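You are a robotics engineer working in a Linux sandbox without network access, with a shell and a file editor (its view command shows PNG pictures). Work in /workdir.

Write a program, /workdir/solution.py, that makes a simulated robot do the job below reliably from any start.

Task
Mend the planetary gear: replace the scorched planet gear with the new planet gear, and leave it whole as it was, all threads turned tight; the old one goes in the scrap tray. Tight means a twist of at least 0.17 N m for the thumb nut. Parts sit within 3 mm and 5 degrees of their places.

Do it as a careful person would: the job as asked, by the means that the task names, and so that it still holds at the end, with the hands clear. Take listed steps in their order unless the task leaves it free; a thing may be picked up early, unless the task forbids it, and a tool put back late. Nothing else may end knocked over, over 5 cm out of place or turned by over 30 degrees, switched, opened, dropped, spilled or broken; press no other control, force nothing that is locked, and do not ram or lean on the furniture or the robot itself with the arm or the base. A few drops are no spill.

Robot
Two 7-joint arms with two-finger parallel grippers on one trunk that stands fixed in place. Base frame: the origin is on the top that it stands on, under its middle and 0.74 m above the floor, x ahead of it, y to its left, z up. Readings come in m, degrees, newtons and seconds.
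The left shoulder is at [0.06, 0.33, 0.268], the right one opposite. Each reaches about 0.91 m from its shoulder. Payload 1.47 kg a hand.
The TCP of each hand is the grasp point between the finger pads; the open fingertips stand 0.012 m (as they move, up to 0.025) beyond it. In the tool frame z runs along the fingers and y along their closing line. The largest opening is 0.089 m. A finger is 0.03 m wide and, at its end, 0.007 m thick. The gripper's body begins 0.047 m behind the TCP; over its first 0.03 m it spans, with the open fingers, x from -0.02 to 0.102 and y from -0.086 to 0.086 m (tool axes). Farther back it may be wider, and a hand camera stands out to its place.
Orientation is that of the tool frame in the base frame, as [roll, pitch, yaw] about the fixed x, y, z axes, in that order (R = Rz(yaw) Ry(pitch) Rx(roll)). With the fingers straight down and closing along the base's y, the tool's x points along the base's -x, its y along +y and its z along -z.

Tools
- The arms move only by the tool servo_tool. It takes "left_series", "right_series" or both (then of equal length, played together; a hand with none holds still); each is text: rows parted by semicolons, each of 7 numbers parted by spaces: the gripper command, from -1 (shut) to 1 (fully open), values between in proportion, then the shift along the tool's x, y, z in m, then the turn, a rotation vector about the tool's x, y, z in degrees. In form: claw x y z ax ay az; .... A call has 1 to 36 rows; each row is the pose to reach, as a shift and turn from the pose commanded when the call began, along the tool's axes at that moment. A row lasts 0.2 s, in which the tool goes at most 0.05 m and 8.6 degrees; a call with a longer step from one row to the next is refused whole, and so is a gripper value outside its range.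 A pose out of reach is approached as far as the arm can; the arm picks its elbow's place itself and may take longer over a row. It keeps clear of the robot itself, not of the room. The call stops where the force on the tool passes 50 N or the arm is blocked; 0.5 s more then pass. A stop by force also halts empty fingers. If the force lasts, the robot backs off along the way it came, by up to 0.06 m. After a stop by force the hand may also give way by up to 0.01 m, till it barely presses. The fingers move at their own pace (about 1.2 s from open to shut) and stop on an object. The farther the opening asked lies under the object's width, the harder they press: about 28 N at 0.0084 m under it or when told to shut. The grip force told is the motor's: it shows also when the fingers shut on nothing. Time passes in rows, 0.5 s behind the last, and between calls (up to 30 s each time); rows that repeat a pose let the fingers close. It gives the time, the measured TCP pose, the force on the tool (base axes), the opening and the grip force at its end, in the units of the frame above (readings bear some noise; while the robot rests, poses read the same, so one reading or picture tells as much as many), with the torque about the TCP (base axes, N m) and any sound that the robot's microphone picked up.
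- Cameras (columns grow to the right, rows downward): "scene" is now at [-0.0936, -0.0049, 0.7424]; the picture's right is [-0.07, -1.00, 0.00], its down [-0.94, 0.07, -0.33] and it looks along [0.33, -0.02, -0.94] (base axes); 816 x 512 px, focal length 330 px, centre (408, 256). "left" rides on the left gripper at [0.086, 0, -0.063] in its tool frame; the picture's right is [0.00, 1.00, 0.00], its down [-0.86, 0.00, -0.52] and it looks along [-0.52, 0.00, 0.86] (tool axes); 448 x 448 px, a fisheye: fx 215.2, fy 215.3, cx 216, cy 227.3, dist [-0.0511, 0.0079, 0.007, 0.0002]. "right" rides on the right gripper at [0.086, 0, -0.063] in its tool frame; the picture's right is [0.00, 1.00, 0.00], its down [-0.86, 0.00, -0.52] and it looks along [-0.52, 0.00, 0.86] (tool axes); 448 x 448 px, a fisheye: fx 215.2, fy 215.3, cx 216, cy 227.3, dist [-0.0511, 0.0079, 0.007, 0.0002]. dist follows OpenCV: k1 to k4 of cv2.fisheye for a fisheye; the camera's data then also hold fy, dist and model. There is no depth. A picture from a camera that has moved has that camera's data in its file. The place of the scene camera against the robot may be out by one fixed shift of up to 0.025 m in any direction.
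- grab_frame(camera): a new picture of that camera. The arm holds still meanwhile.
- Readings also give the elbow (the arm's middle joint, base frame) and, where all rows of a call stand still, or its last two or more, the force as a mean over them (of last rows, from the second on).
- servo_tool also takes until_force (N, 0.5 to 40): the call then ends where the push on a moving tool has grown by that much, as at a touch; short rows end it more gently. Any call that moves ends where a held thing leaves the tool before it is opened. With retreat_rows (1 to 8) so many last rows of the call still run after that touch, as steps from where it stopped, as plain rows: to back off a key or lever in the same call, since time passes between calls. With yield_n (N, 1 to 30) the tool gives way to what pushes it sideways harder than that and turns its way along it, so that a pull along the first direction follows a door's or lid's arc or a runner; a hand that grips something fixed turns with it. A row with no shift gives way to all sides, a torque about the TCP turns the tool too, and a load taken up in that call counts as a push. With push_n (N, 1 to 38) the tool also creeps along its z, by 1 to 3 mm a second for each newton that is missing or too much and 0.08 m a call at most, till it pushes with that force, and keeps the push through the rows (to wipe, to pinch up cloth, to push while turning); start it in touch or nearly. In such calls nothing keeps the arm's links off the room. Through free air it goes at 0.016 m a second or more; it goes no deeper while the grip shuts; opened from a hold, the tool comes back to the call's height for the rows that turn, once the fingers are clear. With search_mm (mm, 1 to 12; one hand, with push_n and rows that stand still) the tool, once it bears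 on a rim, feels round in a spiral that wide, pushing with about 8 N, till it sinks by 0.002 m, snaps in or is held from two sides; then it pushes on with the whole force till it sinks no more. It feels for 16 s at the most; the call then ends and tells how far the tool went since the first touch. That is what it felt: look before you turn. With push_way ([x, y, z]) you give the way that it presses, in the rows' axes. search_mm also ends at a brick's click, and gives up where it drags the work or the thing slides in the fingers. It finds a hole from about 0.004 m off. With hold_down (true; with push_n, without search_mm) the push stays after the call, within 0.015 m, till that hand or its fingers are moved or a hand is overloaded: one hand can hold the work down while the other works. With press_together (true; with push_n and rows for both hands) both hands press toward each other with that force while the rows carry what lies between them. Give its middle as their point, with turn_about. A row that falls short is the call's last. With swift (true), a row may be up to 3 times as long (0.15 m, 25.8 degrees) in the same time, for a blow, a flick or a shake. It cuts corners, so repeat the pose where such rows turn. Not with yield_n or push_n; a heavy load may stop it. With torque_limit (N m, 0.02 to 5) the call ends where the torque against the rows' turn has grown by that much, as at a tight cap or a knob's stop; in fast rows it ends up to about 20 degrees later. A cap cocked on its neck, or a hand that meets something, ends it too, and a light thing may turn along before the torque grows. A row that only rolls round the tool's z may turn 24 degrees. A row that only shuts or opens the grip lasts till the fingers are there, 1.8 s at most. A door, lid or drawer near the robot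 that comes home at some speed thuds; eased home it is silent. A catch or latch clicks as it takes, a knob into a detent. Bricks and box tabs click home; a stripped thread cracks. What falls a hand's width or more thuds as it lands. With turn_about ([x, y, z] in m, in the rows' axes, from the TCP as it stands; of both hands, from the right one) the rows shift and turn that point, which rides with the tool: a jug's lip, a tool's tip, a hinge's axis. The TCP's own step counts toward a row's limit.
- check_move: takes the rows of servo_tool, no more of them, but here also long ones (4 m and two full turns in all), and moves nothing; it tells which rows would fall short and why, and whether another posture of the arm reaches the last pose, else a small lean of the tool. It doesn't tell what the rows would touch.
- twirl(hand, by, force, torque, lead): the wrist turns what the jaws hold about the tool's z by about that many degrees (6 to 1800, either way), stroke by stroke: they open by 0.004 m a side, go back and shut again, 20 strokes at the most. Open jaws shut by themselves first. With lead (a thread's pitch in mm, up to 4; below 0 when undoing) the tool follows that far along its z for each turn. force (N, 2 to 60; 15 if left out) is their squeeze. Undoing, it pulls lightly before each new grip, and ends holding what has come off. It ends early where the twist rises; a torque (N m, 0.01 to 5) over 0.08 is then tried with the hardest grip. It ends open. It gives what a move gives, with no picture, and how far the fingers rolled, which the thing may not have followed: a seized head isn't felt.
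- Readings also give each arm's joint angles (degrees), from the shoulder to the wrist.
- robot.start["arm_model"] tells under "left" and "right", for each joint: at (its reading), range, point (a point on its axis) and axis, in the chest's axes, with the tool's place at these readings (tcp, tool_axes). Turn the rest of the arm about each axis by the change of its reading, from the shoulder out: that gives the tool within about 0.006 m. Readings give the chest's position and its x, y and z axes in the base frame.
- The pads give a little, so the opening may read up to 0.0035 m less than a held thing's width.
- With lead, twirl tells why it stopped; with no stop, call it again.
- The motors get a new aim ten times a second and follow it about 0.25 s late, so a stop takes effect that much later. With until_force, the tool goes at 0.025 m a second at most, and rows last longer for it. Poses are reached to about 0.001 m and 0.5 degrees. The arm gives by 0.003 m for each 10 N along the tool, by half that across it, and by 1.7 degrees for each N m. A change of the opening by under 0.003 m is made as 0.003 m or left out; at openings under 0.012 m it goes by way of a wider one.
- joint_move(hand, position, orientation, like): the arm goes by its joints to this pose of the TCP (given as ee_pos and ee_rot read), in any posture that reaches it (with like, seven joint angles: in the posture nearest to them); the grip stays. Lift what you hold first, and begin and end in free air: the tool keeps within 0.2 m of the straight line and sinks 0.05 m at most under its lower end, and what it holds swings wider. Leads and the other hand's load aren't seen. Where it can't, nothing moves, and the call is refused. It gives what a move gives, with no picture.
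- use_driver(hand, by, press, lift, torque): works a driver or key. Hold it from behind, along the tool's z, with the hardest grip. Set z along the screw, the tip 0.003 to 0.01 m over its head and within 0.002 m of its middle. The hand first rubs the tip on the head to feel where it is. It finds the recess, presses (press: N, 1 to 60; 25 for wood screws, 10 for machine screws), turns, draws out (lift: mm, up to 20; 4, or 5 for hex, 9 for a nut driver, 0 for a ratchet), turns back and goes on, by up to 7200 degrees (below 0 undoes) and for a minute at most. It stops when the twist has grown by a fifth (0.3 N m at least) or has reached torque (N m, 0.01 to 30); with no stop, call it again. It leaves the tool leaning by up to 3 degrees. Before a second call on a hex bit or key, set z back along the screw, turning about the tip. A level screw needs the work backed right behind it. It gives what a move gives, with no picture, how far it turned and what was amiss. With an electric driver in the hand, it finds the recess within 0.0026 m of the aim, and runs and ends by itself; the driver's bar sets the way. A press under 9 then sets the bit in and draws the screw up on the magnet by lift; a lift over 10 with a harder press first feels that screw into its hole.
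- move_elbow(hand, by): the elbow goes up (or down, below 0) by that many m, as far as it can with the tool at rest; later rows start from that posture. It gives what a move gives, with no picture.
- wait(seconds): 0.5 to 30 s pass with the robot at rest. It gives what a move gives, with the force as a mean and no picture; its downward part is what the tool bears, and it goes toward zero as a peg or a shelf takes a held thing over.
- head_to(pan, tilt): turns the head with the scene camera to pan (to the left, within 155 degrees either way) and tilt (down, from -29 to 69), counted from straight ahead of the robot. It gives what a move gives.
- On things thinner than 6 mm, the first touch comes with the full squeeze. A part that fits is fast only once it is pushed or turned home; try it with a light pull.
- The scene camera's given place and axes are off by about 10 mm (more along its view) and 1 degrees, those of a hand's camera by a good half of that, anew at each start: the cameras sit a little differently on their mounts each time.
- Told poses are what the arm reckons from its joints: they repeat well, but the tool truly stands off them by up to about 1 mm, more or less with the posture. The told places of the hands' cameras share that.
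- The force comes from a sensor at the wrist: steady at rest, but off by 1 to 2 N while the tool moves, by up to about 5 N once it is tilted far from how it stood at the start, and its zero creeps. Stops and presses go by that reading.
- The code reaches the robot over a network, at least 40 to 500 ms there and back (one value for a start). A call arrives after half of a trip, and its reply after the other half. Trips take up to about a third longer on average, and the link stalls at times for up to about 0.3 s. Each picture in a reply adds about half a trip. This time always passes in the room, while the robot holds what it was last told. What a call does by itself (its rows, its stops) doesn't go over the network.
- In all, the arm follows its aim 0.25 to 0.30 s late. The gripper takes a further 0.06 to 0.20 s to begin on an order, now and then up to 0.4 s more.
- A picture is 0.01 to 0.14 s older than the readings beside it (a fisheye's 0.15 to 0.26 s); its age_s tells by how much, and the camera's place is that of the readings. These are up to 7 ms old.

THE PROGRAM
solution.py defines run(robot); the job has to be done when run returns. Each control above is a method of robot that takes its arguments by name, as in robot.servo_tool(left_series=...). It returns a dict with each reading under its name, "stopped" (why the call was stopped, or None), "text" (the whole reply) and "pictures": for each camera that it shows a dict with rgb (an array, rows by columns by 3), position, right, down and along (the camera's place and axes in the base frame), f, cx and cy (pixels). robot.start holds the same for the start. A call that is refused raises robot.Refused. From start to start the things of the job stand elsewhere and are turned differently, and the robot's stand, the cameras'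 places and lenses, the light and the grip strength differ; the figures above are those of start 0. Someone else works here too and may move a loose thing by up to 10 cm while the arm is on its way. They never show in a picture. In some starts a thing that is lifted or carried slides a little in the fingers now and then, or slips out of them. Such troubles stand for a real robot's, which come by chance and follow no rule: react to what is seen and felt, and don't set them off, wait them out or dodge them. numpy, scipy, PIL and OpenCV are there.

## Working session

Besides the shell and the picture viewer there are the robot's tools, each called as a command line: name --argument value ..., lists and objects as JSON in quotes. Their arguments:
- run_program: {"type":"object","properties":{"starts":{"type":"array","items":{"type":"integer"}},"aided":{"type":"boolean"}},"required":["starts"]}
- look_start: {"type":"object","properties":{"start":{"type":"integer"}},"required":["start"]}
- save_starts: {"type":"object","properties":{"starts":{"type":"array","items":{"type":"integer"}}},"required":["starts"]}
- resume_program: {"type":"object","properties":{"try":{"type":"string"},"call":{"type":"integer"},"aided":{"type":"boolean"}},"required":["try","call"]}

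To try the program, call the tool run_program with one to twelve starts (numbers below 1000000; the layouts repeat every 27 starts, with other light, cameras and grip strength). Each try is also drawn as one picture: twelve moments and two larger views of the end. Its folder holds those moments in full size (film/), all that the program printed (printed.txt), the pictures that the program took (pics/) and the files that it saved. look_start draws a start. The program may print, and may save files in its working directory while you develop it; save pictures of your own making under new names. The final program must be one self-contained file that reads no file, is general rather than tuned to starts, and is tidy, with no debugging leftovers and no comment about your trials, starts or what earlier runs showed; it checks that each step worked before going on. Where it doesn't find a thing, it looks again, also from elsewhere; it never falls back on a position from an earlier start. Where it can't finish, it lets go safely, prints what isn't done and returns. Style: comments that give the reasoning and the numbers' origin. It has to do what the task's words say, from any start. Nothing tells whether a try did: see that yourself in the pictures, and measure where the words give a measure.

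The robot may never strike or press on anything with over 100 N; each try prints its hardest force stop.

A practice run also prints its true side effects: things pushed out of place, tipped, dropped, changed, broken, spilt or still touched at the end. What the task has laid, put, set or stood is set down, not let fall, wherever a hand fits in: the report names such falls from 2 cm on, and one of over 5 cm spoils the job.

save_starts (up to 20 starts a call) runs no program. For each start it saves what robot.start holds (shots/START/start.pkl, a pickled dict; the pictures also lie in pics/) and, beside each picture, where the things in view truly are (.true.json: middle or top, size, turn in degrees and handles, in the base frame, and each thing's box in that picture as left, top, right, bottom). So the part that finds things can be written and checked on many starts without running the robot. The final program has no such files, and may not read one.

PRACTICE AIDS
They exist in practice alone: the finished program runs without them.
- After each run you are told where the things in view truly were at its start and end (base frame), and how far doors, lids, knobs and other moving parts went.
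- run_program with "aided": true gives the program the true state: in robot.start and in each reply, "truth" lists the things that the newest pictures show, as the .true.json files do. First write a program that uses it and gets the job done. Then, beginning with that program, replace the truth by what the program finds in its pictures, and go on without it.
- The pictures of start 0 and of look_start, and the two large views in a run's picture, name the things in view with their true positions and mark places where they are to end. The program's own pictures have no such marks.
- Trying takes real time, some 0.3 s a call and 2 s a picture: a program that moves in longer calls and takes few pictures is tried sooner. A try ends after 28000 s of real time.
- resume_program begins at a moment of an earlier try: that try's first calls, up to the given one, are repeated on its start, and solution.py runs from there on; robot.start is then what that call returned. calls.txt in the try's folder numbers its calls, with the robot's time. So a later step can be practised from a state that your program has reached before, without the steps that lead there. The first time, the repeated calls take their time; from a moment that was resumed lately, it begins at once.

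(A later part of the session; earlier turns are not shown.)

run_program --starts '[153,154,155,156,157,158,159,160,161,162,163,178]'

```text
start 153: the program ran to its end; ended at 1059 s after 544 calls; force stops 0; side effects: none; picture: runs/056_start153/film.png
truly, at the start (base frame, m): ring gear middle [0.145, -0.035, 0.022], turned -180.0 degrees; planet gear middle [0.1, -0.035, 0.026], turned -170.0 degrees; planet gear middle [0.168, -0.074, 0.026], turned -50.0 degrees; planet gear middle [0.116, 0.167, 0.012], turned 130.0 degrees; sun gear middle [0.145, -0.035, 0.045], turned -180.0 degrees; planet carrier middle [0.134, -0.035, 0.049], turned 90.0 degrees; thumb nut middle [0.1, -0.035, 0.056], turned 90.0 degrees; thumb nut middle [0.167, -0.074, 0.056], turned 90.0 degrees; thumb nut middle [0.168, 0.004, 0.056], turned 90.0 degrees; hand wheel middle [0.145, -0.035, 0.078], turned -180.0 degrees; scorched planet gear middle [0.167, 0.004, 0.026], turned 70.0 degrees; scrap top [0.22, 0.24, 0.004], turned 90.0 degrees; scrap tray middle [0.22, 0.24, 0.012], turned 90.0 degrees
truly, at the end (base frame, m): ring gear middle [0.145, -0.035, 0.022], turned 180.0 degrees; planet gear middle [0.1, -0.035, 0.026], turned -170.0 degrees; planet gear middle [0.167, -0.074, 0.026], turned -50.0 degrees; planet gear middle [0.168, 0.004, 0.026], turned -170.0 degrees; sun gear middle [0.145, -0.035, 0.045], turned 179.0 degrees; planet carrier middle [0.134, -0.035, 0.049], turned 90.0 degrees; thumb nut middle [0.1, -0.035, 0.056], turned -169.0 degrees; thumb nut middle [0.167, -0.074, 0.056], turned -170.0 degrees; thumb nut middle [0.167, 0.004, 0.056], turned 147.0 degrees; hand wheel middle [0.145, -0.035, 0.078], turned 180.0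 degrees; scorched planet gear middle [0.219, 0.241, 0.016], turned 11.0 degrees; scrap top [0.22, 0.24, 0.004], turned 90.0 degrees; wheel middle [0.206, -0.86, 0.025], turned 180.0 degrees; spacer middle [0.195, -0.79, 0.027], turned 90.0 degrees; wheel chock middle [0.205, -0.86, 0.004], turned 90.0 degrees; gear motor middle [0.285, -0.857, 0.01], turned -90.0 degrees
The planetary gear is mended. Thumb nuts: 0.28 N m, 0.30 N m, 0.29 N m

start 154: the program ran to its end; ended at 1033 s after 563 calls; force stops 0; side effects: none; picture: runs/056_start154/film.png
truly, at the start (base frame, m): ring gear middle [0.155, 0.035, 0.022], turned 0.0 degrees; planet gear middle [0.2, 0.035, 0.026], turned 10.0 degrees; planet gear middle [0.133, 0.074, 0.026], turned 130.0 degrees; planet gear middle [0.221, -0.125, 0.012], turned -88.0 degrees; sun gear middle [0.155, 0.035, 0.045], turned 0.0 degrees; planet carrier middle [0.166, 0.035, 0.049], turned -90.0 degrees; thumb nut middle [0.2, 0.035, 0.056], turned -90.0 degrees; thumb nut middle [0.133, 0.074, 0.056], turned -90.0 degrees; thumb nut middle [0.132, -0.004, 0.056], turned -90.0 degrees; hand wheel middle [0.155, 0.035, 0.078], turned 0.0 degrees; scorched planet gear middle [0.132, -0.004, 0.026], turned -110.0 degrees; scrap top [0.04, -0.17, 0.004], turned -65.0 degrees; leaflet middle [0.454, 0.001, 0.133], turned -104.0 degrees
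truly, at the end (base frame, m): ring gear middle [0.155, 0.035, 0.022], turned 0.0 degrees; planet gear middle [0.2, 0.035, 0.026], turned 9.0 degrees; planet gear middle [0.133, 0.074, 0.026], turned 129.0 degrees; planet gear middle [0.133, -0.004, 0.026], turned -30.0 degrees; sun gear middle [0.155, 0.035, 0.045], turned 0.0 degrees; planet carrier middle [0.167, 0.035, 0.049], turned -90.0 degrees; thumb nut middle [0.2, 0.035, 0.056], turned -4.0 degrees; thumb nut middle [0.133, 0.074, 0.056], turned 100.0 degrees; thumb nut middle [0.132, -0.004, 0.056], turned 9.0 degrees; hand wheel middle [0.155, 0.035, 0.078], turned 1.0 degrees; scorched planet gear middle [0.038, -0.169, 0.016], turned -170.0 degrees; scrap top [0.04, -0.17, 0.004], turned -65.0 degrees; leaflet middle [0.418, -0.935, 0.133], turned -90.0 degrees; vacuum gauge middle [0.21, -0.81, 0.018], turned -90.0 degrees; gauge stand middle [0.21, -0.81, 0.005], turned -90.0 degrees; leaflet middle [0.449, 0.995, 0.133], turned -90.0 degrees
Mishap with the carrier: the carrier has slid in the fingers
The planetary gear is mended. Thumb nuts: 0.33 N m, 0.29 N m, 0.34 N m

start 155: the program ran to its end; ended at 1027 s after 533 calls; force stops 0; side effects: none; picture: runs/056_start155/film.png
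truly, at the start (base frame, m): ring gear middle [0.155, 0.035, 0.022], turned 0.0 degrees; planet gear middle [0.2, 0.035, 0.026], turned 10.0 degrees; planet gear middle [0.133, 0.074, 0.026], turned 130.0 degrees; planet gear middle [0.141, -0.095, 0.012], turned 67.0 degrees; sun gear middle [0.155, 0.035, 0.045], turned 0.0 degrees; planet carrier middle [0.166, 0.035, 0.049], turned -90.0 degrees; thumb nut middle [0.2, 0.035, 0.056], turned -90.0 degrees; thumb nut middle [0.133, 0.074, 0.056], turned -90.0 degrees; thumb nut middle [0.132, -0.004, 0.056], turned -90.0 degrees; hand wheel middle [0.155, 0.035, 0.078], turned 0.0 degrees; scorched planet gear middle [0.132, -0.004, 0.026], turned -110.0 degrees; scrap top [0.012, -0.157, 0.004], turned -68.0 degrees; leaflet middle [0.489, 0.1, 0.133], turned -96.0 degrees
truly, at the end (base frame, m): ring gear middle [0.155, 0.035, 0.022], turned 0.0 degrees; planet gear middle [0.2, 0.035, 0.026], turned 10.0 degrees; planet gear middle [0.133, 0.074, 0.026], turned 130.0 degrees; planet gear middle [0.132, -0.004, 0.026], turned 130.0 degrees; sun gear middle [0.155, 0.035, 0.045], turned 0.0 degrees; planet carrier middle [0.167, 0.035, 0.049], turned -90.0 degrees; thumb nut middle [0.2, 0.035, 0.056], turned 172.0 degrees; thumb nut middle [0.133, 0.074, 0.056], turned 12.0 degrees; thumb nut middle [0.132, -0.004, 0.056], turned 6.0 degrees; hand wheel middle [0.155, 0.035, 0.078], turned 2.0 degrees; scorched planet gear middle [0.012, -0.157, 0.016], turned -170.0 degrees; scrap top [0.012, -0.157, 0.004], turned -68.0 degrees; leaflet middle [0.418, -0.935, 0.133], turned -90.0 degrees; vacuum gauge middle [0.21, -0.81, 0.018], turned -90.0 degrees; wheel middle [0.095, 0.86, 0.025], turned 0.0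 degrees; spacer middle [0.105, 0.79, 0.027], turned -90.0 degrees
The planetary gear is mended. Thumb nuts: 0.34 N m, 0.27 N m, 0.27 N m

start 156: the program ran to its end; ended at 1008 s after 528 calls; force stops 0; side effects: none; picture: runs/056_start156/film.png
truly, at the start (base frame, m): ring gear middle [0.155, 0.035, 0.022], turned 0.0 degrees; planet gear middle [0.2, 0.035, 0.026], turned 10.0 degrees; planet gear middle [0.133, 0.074, 0.026], turned 130.0 degrees; planet gear middle [0.044, -0.095, 0.012], turned 85.0 degrees; sun gear middle [0.155, 0.035, 0.045], turned 0.0 degrees; planet carrier middle [0.166, 0.035, 0.049], turned -90.0 degrees; thumb nut middle [0.2, 0.035, 0.056], turned -90.0 degrees; thumb nut middle [0.133, 0.074, 0.056], turned -90.0 degrees; thumb nut middle [0.132, -0.004, 0.056], turned -90.0 degrees; hand wheel middle [0.155, 0.035, 0.078], turned 0.0 degrees; scorched planet gear middle [0.132, -0.004, 0.026], turned -110.0 degrees; scrap top [0.109, -0.209, 0.004], turned -167.0 degrees; leaflet middle [0.439, -0.03, 0.133], turned -84.0 degrees; scrap tray middle [0.109, -0.209, 0.012], turned -167.0 degrees
truly, at the end (base frame, m): ring gear middle [0.155, 0.035, 0.022], turned 0.0 degrees; planet gear middle [0.2, 0.035, 0.026], turned 10.0 degrees; planet gear middle [0.133, 0.074, 0.026], turned 130.0 degrees; planet gear middle [0.133, -0.004, 0.026], turned 150.0 degrees; sun gear middle [0.155, 0.035, 0.045], turned 0.0 degrees; planet carrier middle [0.167, 0.035, 0.049], turned -90.0 degrees; thumb nut middle [0.2, 0.035, 0.056], turned 25.0 degrees; thumb nut middle [0.133, 0.074, 0.056], turned 11.0 degrees; thumb nut middle [0.132, -0.004, 0.056], turned -100.0 degrees; hand wheel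 middle [0.155, 0.035, 0.078], turned 1.0 degrees; scorched planet gear middle [0.107, -0.208, 0.016], turned -147.0 degrees; scrap top [0.109, -0.209, 0.004], turned -167.0 degrees; leaflet middle [0.418, -0.935, 0.133], turned -90.0 degrees; vacuum gauge middle [0.21, -0.81, 0.018], turned -90.0 degrees; gauge stand middle [0.21, -0.81, 0.005], turned -90.0 degrees; leaflet middle [0.449, 0.995, 0.133], turned -90.0 degrees
The planetary gear is mended. Thumb nuts: 0.31 N m, 0.30 N m, 0.29 N m

start 157: the program ran to its end; ended at 1134 s after 546 calls; force stops 0; side effects: none; picture: runs/056_start157/film.png
truly, at the start (base frame, m): ring gear middle [0.155, 0.035, 0.022], turned 0.0 degrees; planet gear middle [0.2, 0.035, 0.026], turned 10.0 degrees; planet gear middle [0.133, 0.074, 0.026], turned 130.0 degrees; planet gear middle [0.21, -0.113, 0.012], turned -23.0 degrees; sun gear middle [0.155, 0.035, 0.045], turned 0.0 degrees; planet carrier middle [0.166, 0.035, 0.049], turned -90.0 degrees; thumb nut middle [0.2, 0.035, 0.056], turned -90.0 degrees; thumb nut middle [0.133, 0.074, 0.056], turned -90.0 degrees; thumb nut middle [0.132, -0.004, 0.056], turned -90.0 degrees; hand wheel middle [0.155, 0.035, 0.078], turned 0.0 degrees; scorched planet gear middle [0.132, -0.004, 0.026], turned -110.0 degrees; scrap top [0.074, -0.147, 0.004], turned -2.0 degrees; leaflet middle [0.426, 0.116, 0.133], turned -105.0 degrees; scrap tray middle [0.074, -0.147, 0.012], turned -2.0 degrees
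truly, at the end (base frame, m): ring gear middle [0.155, 0.035, 0.022], turned 0.0 degrees; planet gear middle [0.2, 0.035, 0.026], turned 9.0 degrees; planet gear middle [0.133, 0.074, 0.026], turned 130.0 degrees; planet gear middle [0.133, -0.004, 0.026], turned 10.0 degrees; sun gear middle [0.155, 0.035, 0.045], turned 1.0 degrees; planet carrier middle [0.167, 0.035, 0.049], turned -90.0 degrees; thumb nut middle [0.2, 0.035, 0.056], turned 80.0 degrees; thumb nut middle [0.133, 0.074, 0.056], turned 14.0 degrees; thumb nut middle [0.132, -0.004, 0.056], turned 26.0 degrees; hand wheel middle [0.155, 0.035, 0.078], turned 0.0 degrees; scorched planet gear middle [0.074, -0.148, 0.016], turned -169.0 degrees; scrap top [0.074, -0.147, 0.004], turned -2.0 degrees; leaflet middle [0.418, -0.935, 0.133], turned -90.0 degrees; vacuum gauge middle [0.21, -0.81, 0.018], turned -90.0 degrees; wheel middle [0.095, 0.86, 0.025], turned 0.0 degrees; spacer middle [0.105, 0.79, 0.027], turned -90.0 degrees
The planetary gear is mended. Thumb nuts: 0.28 N m, 0.32 N m, 0.28 N m

start 158: the program ran to its end; ended at 1106 s after 655 calls; force stops 0; side effects: none; picture: runs/056_start158/film.png
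truly, at the start (base frame, m): ring gear middle [0.155, 0.035, 0.022], turned 0.0 degrees; planet gear middle [0.2, 0.035, 0.026], turned 10.0 degrees; planet gear middle [0.132, 0.074, 0.026], turned 130.0 degrees; planet gear middle [0.007, 0.165, 0.012], turned -62.0 degrees; sun gear middle [0.155, 0.035, 0.045], turned 0.0 degrees; planet carrier middle [0.166, 0.035, 0.049], turned -90.0 degrees; thumb nut middle [0.2, 0.035, 0.056], turned -90.0 degrees; thumb nut middle [0.133, 0.074, 0.056], turned -90.0 degrees; thumb nut middle [0.132, -0.004, 0.056], turned -90.0 degrees; hand wheel middle [0.155, 0.035, 0.078], turned 0.0 degrees; scorched planet gear middle [0.133, -0.004, 0.026], turned -110.0 degrees; scrap top [0.15, -0.195, 0.004], turned 81.0 degrees; leaflet middle [0.448, 0.159, 0.133], turned -92.0 degrees; scrap tray middle [0.15, -0.195, 0.012], turned 81.0 degrees
truly, at the end (base frame, m): ring gear middle [0.155, 0.035, 0.022], turned 0.0 degrees; planet gear middle [0.2, 0.035, 0.026], turned 10.0 degrees; planet gear middle [0.133, 0.074, 0.026], turned 130.0 degrees; planet gear middle [0.133, -0.004, 0.026], turned -10.0 degrees; sun gear middle [0.155, 0.035, 0.045], turned 0.0 degrees; planet carrier middle [0.167, 0.035, 0.049], turned -90.0 degrees; thumb nut middle [0.2, 0.035, 0.056], turned -165.0 degrees; thumb nut middle [0.133, 0.074, 0.056], turned 56.0 degrees; thumb nut middle [0.133, -0.004, 0.056], turned 12.0 degrees; hand wheel middle [0.155, 0.035, 0.078], turned -3.0 degrees; scorched planet gear middle [0.163, -0.174, 0.016], turned -169.0 degrees; scrap top [0.15, -0.195, 0.004], turned 81.0 degrees; leaflet middle [0.419, -0.935, 0.133], turned -90.0 degrees; vacuum gauge middle [0.21, -0.81, 0.018], turned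 -90.0 degrees; motor driver middle [0.255, 0.855, 0.011], turned -90.0 degrees; brass thumb nut middle [0.18, 0.865, 0.007], turned -90.0 degrees
The planetary gear is mended. Thumb nuts: 0.32 N m, 0.29 N m, 0.29 N m

start 159: the program ran to its end; ended at 1253 s after 699 calls; force stops 0; side effects: none; picture: runs/056_start159/film.png
truly, at the start (base frame, m): ring gear middle [0.145, -0.035, 0.022], turned -180.0 degrees; planet gear middle [0.1, -0.035, 0.026], turned -170.0 degrees; planet gear middle [0.168, -0.074, 0.026], turned -50.0 degrees; planet gear middle [0.309, 0.117, 0.012], turned -142.0 degrees; sun gear middle [0.145, -0.035, 0.045], turned -180.0 degrees; planet carrier middle [0.134, -0.035, 0.049], turned 90.0 degrees; thumb nut middle [0.1, -0.035, 0.056], turned 90.0 degrees; thumb nut middle [0.167, -0.074, 0.056], turned 90.0 degrees; thumb nut middle [0.168, 0.004, 0.056], turned 90.0 degrees; hand wheel middle [0.145, -0.035, 0.078], turned -180.0 degrees; scorched planet gear middle [0.167, 0.004, 0.026], turned 70.0 degrees; scrap top [0.22, 0.24, 0.004], turned 90.0 degrees; scrap tray middle [0.22, 0.24, 0.012], turned 90.0 degrees
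truly, at the end (base frame, m): ring gear middle [0.145, -0.035, 0.022], turned -180.0 degrees; planet gear middle [0.1, -0.035, 0.026], turned -170.0 degrees; planet gear middle [0.168, -0.074, 0.026], turned -50.0 degrees; planet gear middle [0.168, 0.004, 0.026], turned -90.0 degrees; sun gear middle [0.145, -0.035, 0.045], turned 180.0 degrees; planet carrier middle [0.134, -0.035, 0.049], turned 89.0 degrees; thumb nut middle [0.1, -0.035, 0.056], turned -172.0 degrees; thumb nut middle [0.167, -0.074, 0.056], turned -163.0 degrees; thumb nut middle [0.167, 0.004, 0.056], turned -176.0 degrees; hand wheel middle [0.145, -0.035, 0.078], turned 179.0 degrees; scorched planet gear middle [0.217, 0.241, 0.016], turned 10.0 degrees; scrap top [0.22, 0.24, 0.004], turned 90.0 degrees; wheel middle [0.206, -0.86, 0.025], turned 180.0 degrees; spacer middle [0.195, -0.79, 0.027], turned 90.0 degrees; wheel chock middle [0.205, -0.86, 0.004], turned 90.0 degrees; gear motor middle [0.285, -0.857, 0.01], turned -90.0 degrees
Mishap with the thumb nut: the thumb nut is not to be seen
Mishap with the thumb nut: the thumb nut is not seen to stand where it was put
The planetary gear is mended. Thumb nuts: 0.28 N m, 0.28 N m, 0.30 N m

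start 160: the program ran to its end; ended at 1047 s after 541 calls; force stops 0; side effects: none; picture: runs/056_start160/film.png
truly, at the start (base frame, m): ring gear middle [0.145, -0.035, 0.022], turned -180.0 degrees; planet gear middle [0.1, -0.035, 0.026], turned -170.0 degrees; planet gear middle [0.168, -0.074, 0.026], turned -50.0 degrees; planet gear middle [0.131, 0.118, 0.012], turned -82.0 degrees; sun gear middle [0.145, -0.035, 0.045], turned -180.0 degrees; planet carrier middle [0.134, -0.035, 0.049], turned 90.0 degrees; thumb nut middle [0.1, -0.035, 0.056], turned 90.0 degrees; thumb nut middle [0.167, -0.074, 0.056], turned 90.0 degrees; thumb nut middle [0.168, 0.004, 0.056], turned 90.0 degrees; hand wheel middle [0.145, -0.035, 0.078], turned -180.0 degrees; scorched planet gear middle [0.167, 0.004, 0.026], turned 70.0 degrees; scrap top [0.22, 0.24, 0.004], turned 90.0 degrees; scrap tray middle [0.22, 0.24, 0.012], turned 90.0 degrees
truly, at the end (base frame, m): ring gear middle [0.145, -0.035, 0.022], turned -180.0 degrees; planet gear middle [0.1, -0.035, 0.026], turned -170.0 degrees; planet gear middle [0.167, -0.074, 0.026], turned -50.0 degrees; planet gear middle [0.168, 0.005, 0.026], turned -29.0 degrees; sun gear middle [0.145, -0.035, 0.045], turned 179.0 degrees; planet carrier middle [0.134, -0.036, 0.049], turned 90.0 degrees; thumb nut middle [0.1, -0.035, 0.056], turned -153.0 degrees; thumb nut middle [0.167, -0.074, 0.056], turned -163.0 degrees; thumb nut middle [0.168, 0.004, 0.056], turned 127.0 degrees; hand wheel middle [0.145, -0.035, 0.078], turned -179.0 degrees; scorched planet gear middle [0.218, 0.237, 0.016], turned 10.0 degrees; scrap top [0.22, 0.24, 0.004], turned 90.0 degrees; wheel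 middle [0.206, -0.86, 0.025], turned 180.0 degrees; spacer middle [0.195, -0.79, 0.027], turned 90.0 degrees; wheel chock middle [0.205, -0.86, 0.004], turned 90.0 degrees; gear motor middle [0.285, -0.857, 0.01], turned -90.0 degrees
The planetary gear is mended. Thumb nuts: 0.28 N m, 0.28 N m, 0.29 N m

start 161: the program ran to its end; ended at 1069 s after 542 calls; force stops 0; side effects: none; picture: runs/056_start161/film.png
truly, at the start (base frame, m): ring gear middle [0.145, -0.035, 0.022], turned -180.0 degrees; planet gear middle [0.1, -0.035, 0.026], turned -170.0 degrees; planet gear middle [0.168, -0.074, 0.026], turned -50.0 degrees; planet gear middle [0.113, 0.105, 0.012], turned 109.0 degrees; sun gear middle [0.145, -0.035, 0.045], turned -180.0 degrees; planet carrier middle [0.134, -0.035, 0.049], turned 90.0 degrees; thumb nut middle [0.1, -0.035, 0.056], turned 90.0 degrees; thumb nut middle [0.167, -0.074, 0.056], turned 90.0 degrees; thumb nut middle [0.168, 0.004, 0.056], turned 90.0 degrees; hand wheel middle [0.145, -0.035, 0.078], turned -180.0 degrees; scorched planet gear middle [0.167, 0.004, 0.026], turned 70.0 degrees; scrap top [0.22, 0.24, 0.004], turned 90.0 degrees; scrap tray middle [0.22, 0.24, 0.012], turned 90.0 degrees
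truly, at the end (base frame, m): ring gear middle [0.145, -0.035, 0.022], turned 180.0 degrees; planet gear middle [0.1, -0.035, 0.026], turned -170.0 degrees; planet gear middle [0.168, -0.074, 0.026], turned -51.0 degrees; planet gear middle [0.168, 0.004, 0.026], turned 169.0 degrees; sun gear middle [0.145, -0.035, 0.045], turned 180.0 degrees; planet carrier middle [0.134, -0.035, 0.049], turned 90.0 degrees; thumb nut middle [0.1, -0.035, 0.056], turned -176.0 degrees; thumb nut middle [0.167, -0.074, 0.056], turned -168.0 degrees; thumb nut middle [0.167, 0.004, 0.056], turned 151.0 degrees; hand wheel middle [0.145, -0.035, 0.078], turned -180.0 degrees; scorched planet gear middle [0.218, 0.238, 0.016], turned 11.0 degrees; scrap top [0.22, 0.24, 0.004], turned 90.0 degrees; wheel middle [0.206, -0.86, 0.025], turned 180.0 degrees; spacer middle [0.195, -0.79, 0.027], turned 90.0 degrees; wheel chock middle [0.205, -0.86, 0.004], turned 90.0 degrees; gear motor middle [0.285, -0.857, 0.01], turned -90.0 degrees
The planetary gear is mended. Thumb nuts: 0.30 N m, 0.34 N m, 0.28 N m

start 162: the program ran to its end; ended at 998 s after 532 calls; force stops 0; side effects: none; picture: runs/056_start162/film.png
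truly, at the start (base frame, m): ring gear middle [0.145, -0.035, 0.022], turned -180.0 degrees; planet gear middle [0.1, -0.035, 0.026], turned -170.0 degrees; planet gear middle [0.168, -0.074, 0.026], turned -50.0 degrees; planet gear middle [0.268, 0.085, 0.012], turned 5.0 degrees; sun gear middle [0.145, -0.035, 0.045], turned -180.0 degrees; planet carrier middle [0.134, -0.035, 0.049], turned 90.0 degrees; thumb nut middle [0.1, -0.035, 0.056], turned 90.0 degrees; thumb nut middle [0.167, -0.074, 0.056], turned 90.0 degrees; thumb nut middle [0.168, 0.004, 0.056], turned 90.0 degrees; hand wheel middle [0.145, -0.035, 0.078], turned -180.0 degrees; scorched planet gear middle [0.167, 0.004, 0.026], turned 70.0 degrees; scrap top [0.22, 0.24, 0.004], turned 90.0 degrees; scrap tray middle [0.22, 0.24, 0.012], turned 90.0 degrees
truly, at the end (base frame, m): ring gear middle [0.145, -0.035, 0.022], turned -180.0 degrees; planet gear middle [0.1, -0.035, 0.026], turned -170.0 degrees; planet gear middle [0.167, -0.074, 0.026], turned -50.0 degrees; planet gear middle [0.167, 0.004, 0.026], turned 69.0 degrees; sun gear middle [0.145, -0.035, 0.045], turned -180.0 degrees; planet carrier middle [0.134, -0.035, 0.049], turned 90.0 degrees; thumb nut middle [0.1, -0.035, 0.056], turned -149.0 degrees; thumb nut middle [0.167, -0.074, 0.056], turned 164.0 degrees; thumb nut middle [0.167, 0.004, 0.056], turned 99.0 degrees; hand wheel middle [0.145, -0.035, 0.078], turned -179.0 degrees; scorched planet gear middle [0.216, 0.239, 0.016], turned 11.0 degrees; scrap top [0.22, 0.24, 0.004], turned 90.0 degrees; wheel middle [0.206, -0.86, 0.025], turned 180.0 degrees; spacer middle [0.195, -0.79, 0.027], turned 90.0 degrees; wheel chock middle [0.205, -0.86, 0.004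], turned 90.0 degrees; gear motor middle [0.285, -0.857, 0.01], turned -90.0 degrees
The planetary gear is mended. Thumb nuts: 0.35 N m, 0.29 N m, 0.30 N m

start 163: the program ran to its end; ended at 1135 s after 629 calls; force stops 0; side effects: none; picture: runs/056_start163/film.png
truly, at the start (base frame, m): ring gear middle [0.145, 0.065, 0.022], turned -180.0 degrees; planet gear middle [0.1, 0.065, 0.026], turned -170.0 degrees; planet gear middle [0.168, 0.026, 0.026], turned -50.0 degrees; planet gear middle [0.2, 0.224, 0.012], turned -124.0 degrees; sun gear middle [0.145, 0.065, 0.045], turned -180.0 degrees; planet carrier middle [0.134, 0.065, 0.049], turned 90.0 degrees; thumb nut middle [0.1, 0.065, 0.056], turned 90.0 degrees; thumb nut middle [0.167, 0.026, 0.056], turned 90.0 degrees; thumb nut middle [0.168, 0.104, 0.056], turned 90.0 degrees; hand wheel middle [0.145, 0.065, 0.078], turned -180.0 degrees; scorched planet gear middle [0.167, 0.104, 0.026], turned 70.0 degrees; scrap top [0.22, 0.34, 0.004], turned 90.0 degrees; scrap tray middle [0.22, 0.34, 0.012], turned 90.0 degrees
truly, at the end (base frame, m): ring gear middle [0.145, 0.065, 0.022], turned -180.0 degrees; planet gear middle [0.1, 0.065, 0.026], turned -170.0 degrees; planet gear middle [0.168, 0.026, 0.026], turned -50.0 degrees; planet gear middle [0.168, 0.105, 0.026], turned -69.0 degrees; sun gear middle [0.145, 0.065, 0.045], turned -179.0 degrees; planet carrier middle [0.134, 0.065, 0.049], turned 90.0 degrees; thumb nut middle [0.1, 0.065, 0.056], turned -166.0 degrees; thumb nut middle [0.167, 0.026, 0.056], turned -123.0 degrees; thumb nut middle [0.167, 0.104, 0.056], turned 143.0 degrees; hand wheel middle [0.145, 0.065, 0.078], turned 180.0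 degrees; scorched planet gear middle [0.223, 0.342, 0.016], turned 11.0 degrees; scrap top [0.22, 0.34, 0.004], turned 90.0 degrees; robot chassis middle [0.152, -0.895, 0.03], turned 90.0 degrees; vacuum gauge middle [0.09, 0.91, 0.018], turned 90.0 degrees; gripper plate middle [0.185, 0.84, 0.024], turned 94.0 degrees; wheel middle [0.206, -0.76, 0.025], turned 180.0 degrees
The planetary gear is mended. Thumb nuts: 0.28 N m, 0.28 N m, 0.28 N m

start 178: the program ran to its end; ended at 1218 s after 556 calls; force stops 0; side effects: none; picture: runs/056_start178/film.png
truly, at the start (base frame, m): ring gear middle [0.155, 0.035, 0.022], turned 0.0 degrees; planet gear middle [0.2, 0.035, 0.026], turned 10.0 degrees; planet gear middle [0.132, 0.074, 0.026], turned 130.0 degrees; planet gear middle [0.185, -0.12, 0.012], turned -139.0 degrees; sun gear middle [0.155, 0.035, 0.045], turned 0.0 degrees; planet carrier middle [0.166, 0.035, 0.049], turned -90.0 degrees; thumb nut middle [0.2, 0.035, 0.056], turned -90.0 degrees; thumb nut middle [0.133, 0.074, 0.056], turned -90.0 degrees; thumb nut middle [0.132, -0.004, 0.056], turned -90.0 degrees; hand wheel middle [0.155, 0.035, 0.078], turned 0.0 degrees; scorched planet gear middle [0.133, -0.004, 0.026], turned -110.0 degrees; scrap top [0.022, -0.155, 0.004], turned -76.0 degrees; leaflet middle [0.349, 0.121, 0.133], turned -90.0 degrees
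truly, at the end (base frame, m): ring gear middle [0.155, 0.035, 0.022], turned 0.0 degrees; planet gear middle [0.2, 0.035, 0.026], turned 10.0 degrees; planet gear middle [0.132, 0.074, 0.026], turned 130.0 degrees; planet gear middle [0.133, -0.004, 0.026], turned -10.0 degrees; sun gear middle [0.155, 0.035, 0.045], turned 1.0 degrees; planet carrier middle [0.166, 0.035, 0.049], turned -89.0 degrees; thumb nut middle [0.2, 0.035, 0.056], turned 17.0 degrees; thumb nut middle [0.133, 0.074, 0.056], turned 74.0 degrees; thumb nut middle [0.133, -0.004, 0.056], turned 39.0 degrees; hand wheel middle [0.155, 0.035, 0.078], turned -1.0 degrees; scorched planet gear middle [0.021, -0.158, 0.016], turned -169.0 degrees; scrap top [0.022, -0.155, 0.004], turned -76.0 degrees; leaflet middle [0.419, -0.935, 0.133], turned -90.0 degrees; vacuum gauge middle [0.21, -0.81, 0.018], turned -90.0 degrees; motor driver middle [0.255, 0.855, 0.011], turned -90.0 degrees; brass thumb nut middle [0.18, 0.865, 0.007], turned -90.0 degrees
The planetary gear is mended. Thumb nuts: 0.29 N m, 0.27 N m, 0.29 N m
```

```bash
cd /workdir; cmp solution.py old/final_v15.py && echo same; ls runs/056_start159 runs/056_start159/pics | head -30; ls runs/056_start159/pics | wc -l; for s in 154 158 159 163 178; do echo == $s; cat runs/056_start$s/printed.txt; grep -c . runs/056_start$s/calls.txt; grep -i -E "thud|left the|slip|leaves|crack" runs/056_start$s/calls.txt | head; done; head -5 runs/056_start159/calls.txt | cut -c1-250
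```

```text
same
runs/056_start159:
calls.txt
film
film.png
pics
printed.txt
solution.py

runs/056_start159/pics:
000_left.json
000_left.png
000_right.json
000_right.png
000_scene.json
000_scene.png
008_scene.json
008_scene.png
013_right.json
013_right.png
018_right.json
018_right.png
023_right.json
023_right.png
027_right.json
027_right.png
032_right.json
032_right.png
036_right.json
036_right.png
041_right.json
186
== 154
Mishap with the carrier: the carrier has slid in the fingers
The planetary gear is mended. Thumb nuts: 0.33 N m, 0.29 N m, 0.34 N m
563
== 158
The planetary gear is mended. Thumb nuts: 0.32 N m, 0.29 N m, 0.29 N m
655
== 159
Mishap with the thumb nut: the thumb nut is not to be seen
Mishap with the thumb nut: the thumb nut is not seen to stand where it was put
The planetary gear is mended. Thumb nuts: 0.28 N m, 0.28 N m, 0.30 N m
699
== 163
The planetary gear is mended. Thumb nuts: 0.28 N m, 0.28 N m, 0.28 N m
629
== 178
The planetary gear is mended. Thumb nuts: 0.29 N m, 0.27 N m, 0.29 N m
556
1 1.1 s servo_tool
2 5.0 s joint_move
3 9.5 s joint_move
4 10.9 s head_to
5 12.1 s wait
```

View /workdir/runs/056_start159/film.png

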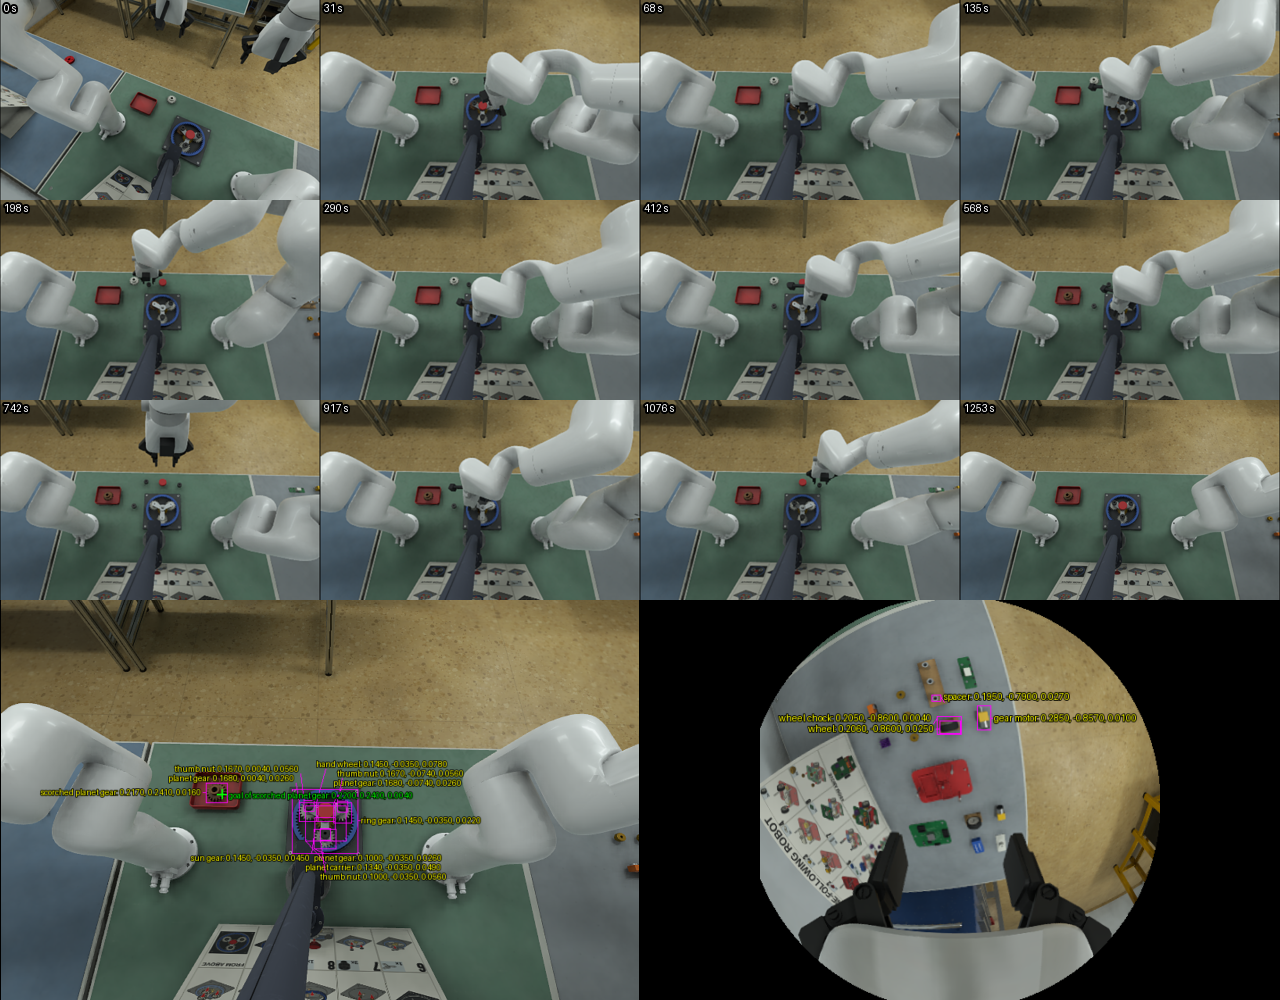

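View /workdir/runs/056_start158/film.png

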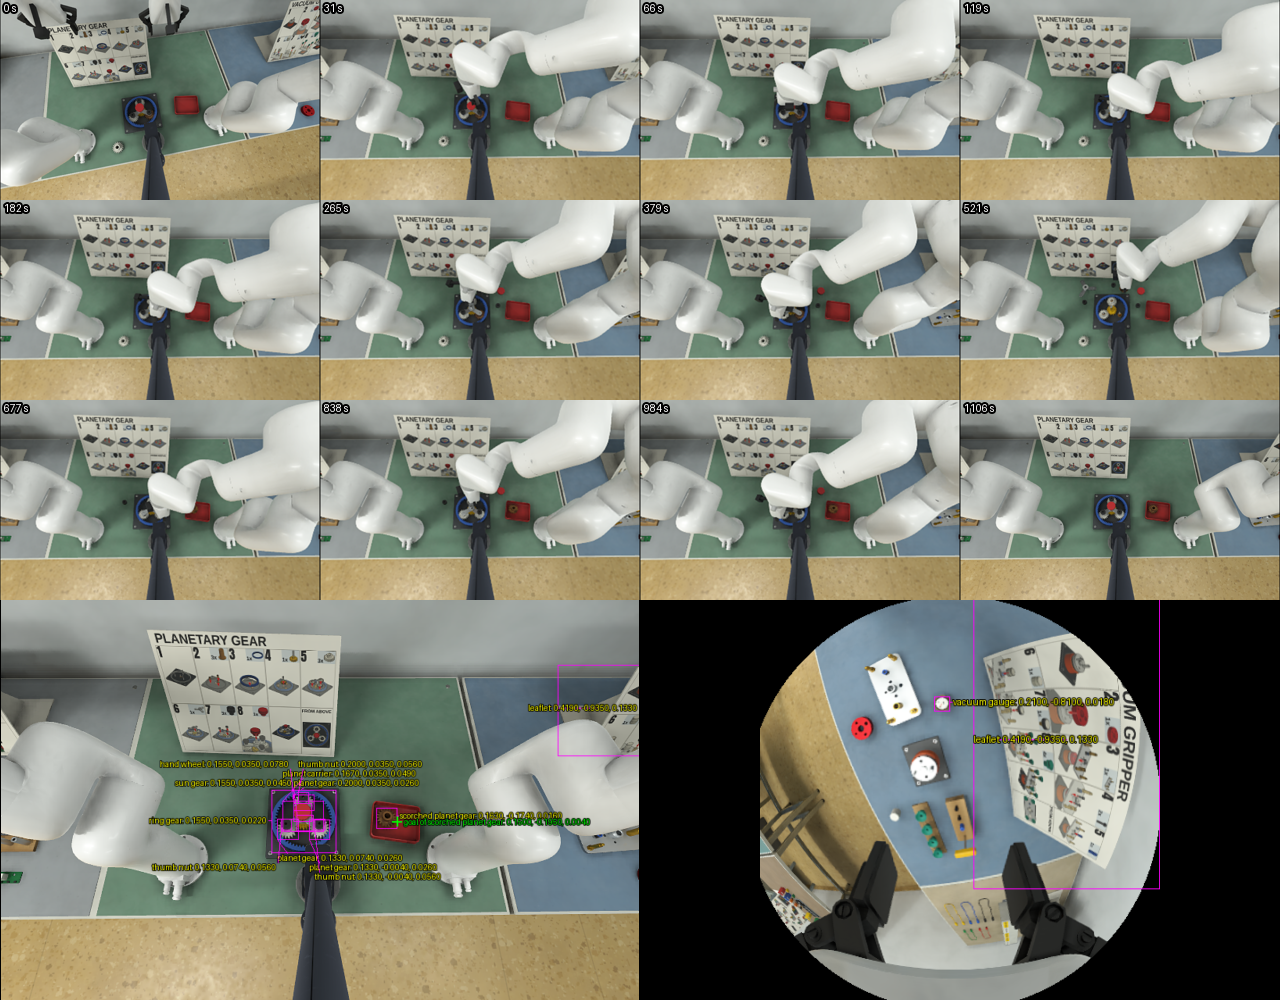

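```bash
cd /workdir; python - <<'E'
import glob,os,json,cv2,numpy as np
def sheet(run,lo,hi,out,cols=7,size=260):
    t={int(l.split()[0]):l.split()[1] for l in open(f'runs/{run}/calls.txt') if l[0].isdigit()}
    fs=[f for f in sorted(glob.glob(f'runs/{run}/pics/*.png')) if lo<=int(os.path.basename(f)[:3])<=hi and 'scene' not in f]
    ims=[]
    for f in fs:
        im=cv2.resize(cv2.imread(f),(size,size),interpolation=cv2.INTER_AREA); n=int(os.path.basename(f)[:3])
        im=cv2.convertScaleAbs(im,alpha=1.4)
        cv2.putText(im,f'{n} {t.get(n)}s',(2,14),0,0.5,(0,255,255),1); ims.append(im)
    while len(ims)%cols: ims.append(np.zeros_like(ims[0]))
    cv2.imwrite(out,np.vstack([np.hstack(ims[k:k+cols]) for k in range(0,len(ims),cols)])); print(out,len(fs))
sheet('056_start159',70,400,'/tmp/s159.png',8,230)
sheet('056_start154',200,345,'/tmp/s154.png',6,280)
E
for s in 158 163 178 153; do echo $s $(awk '{print $4}' runs/056_start$s/calls.txt | sort | uniq -c | tr '\n' ' '); done
```

```text
/tmp/s159.png 44
/tmp/s154.png 20
158 145 check_move 67 grab_frame 1 head_to 5 joint_move 370 servo_tool 67 wait
163 92 check_move 61 grab_frame 1 head_to 6 joint_move 408 servo_tool 61 wait
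178 42 check_move 61 grab_frame 1 head_to 6 joint_move 385 servo_tool 61 wait
153 42 check_move 61 grab_frame 1 head_to 4 joint_move 375 servo_tool 61 wait
```

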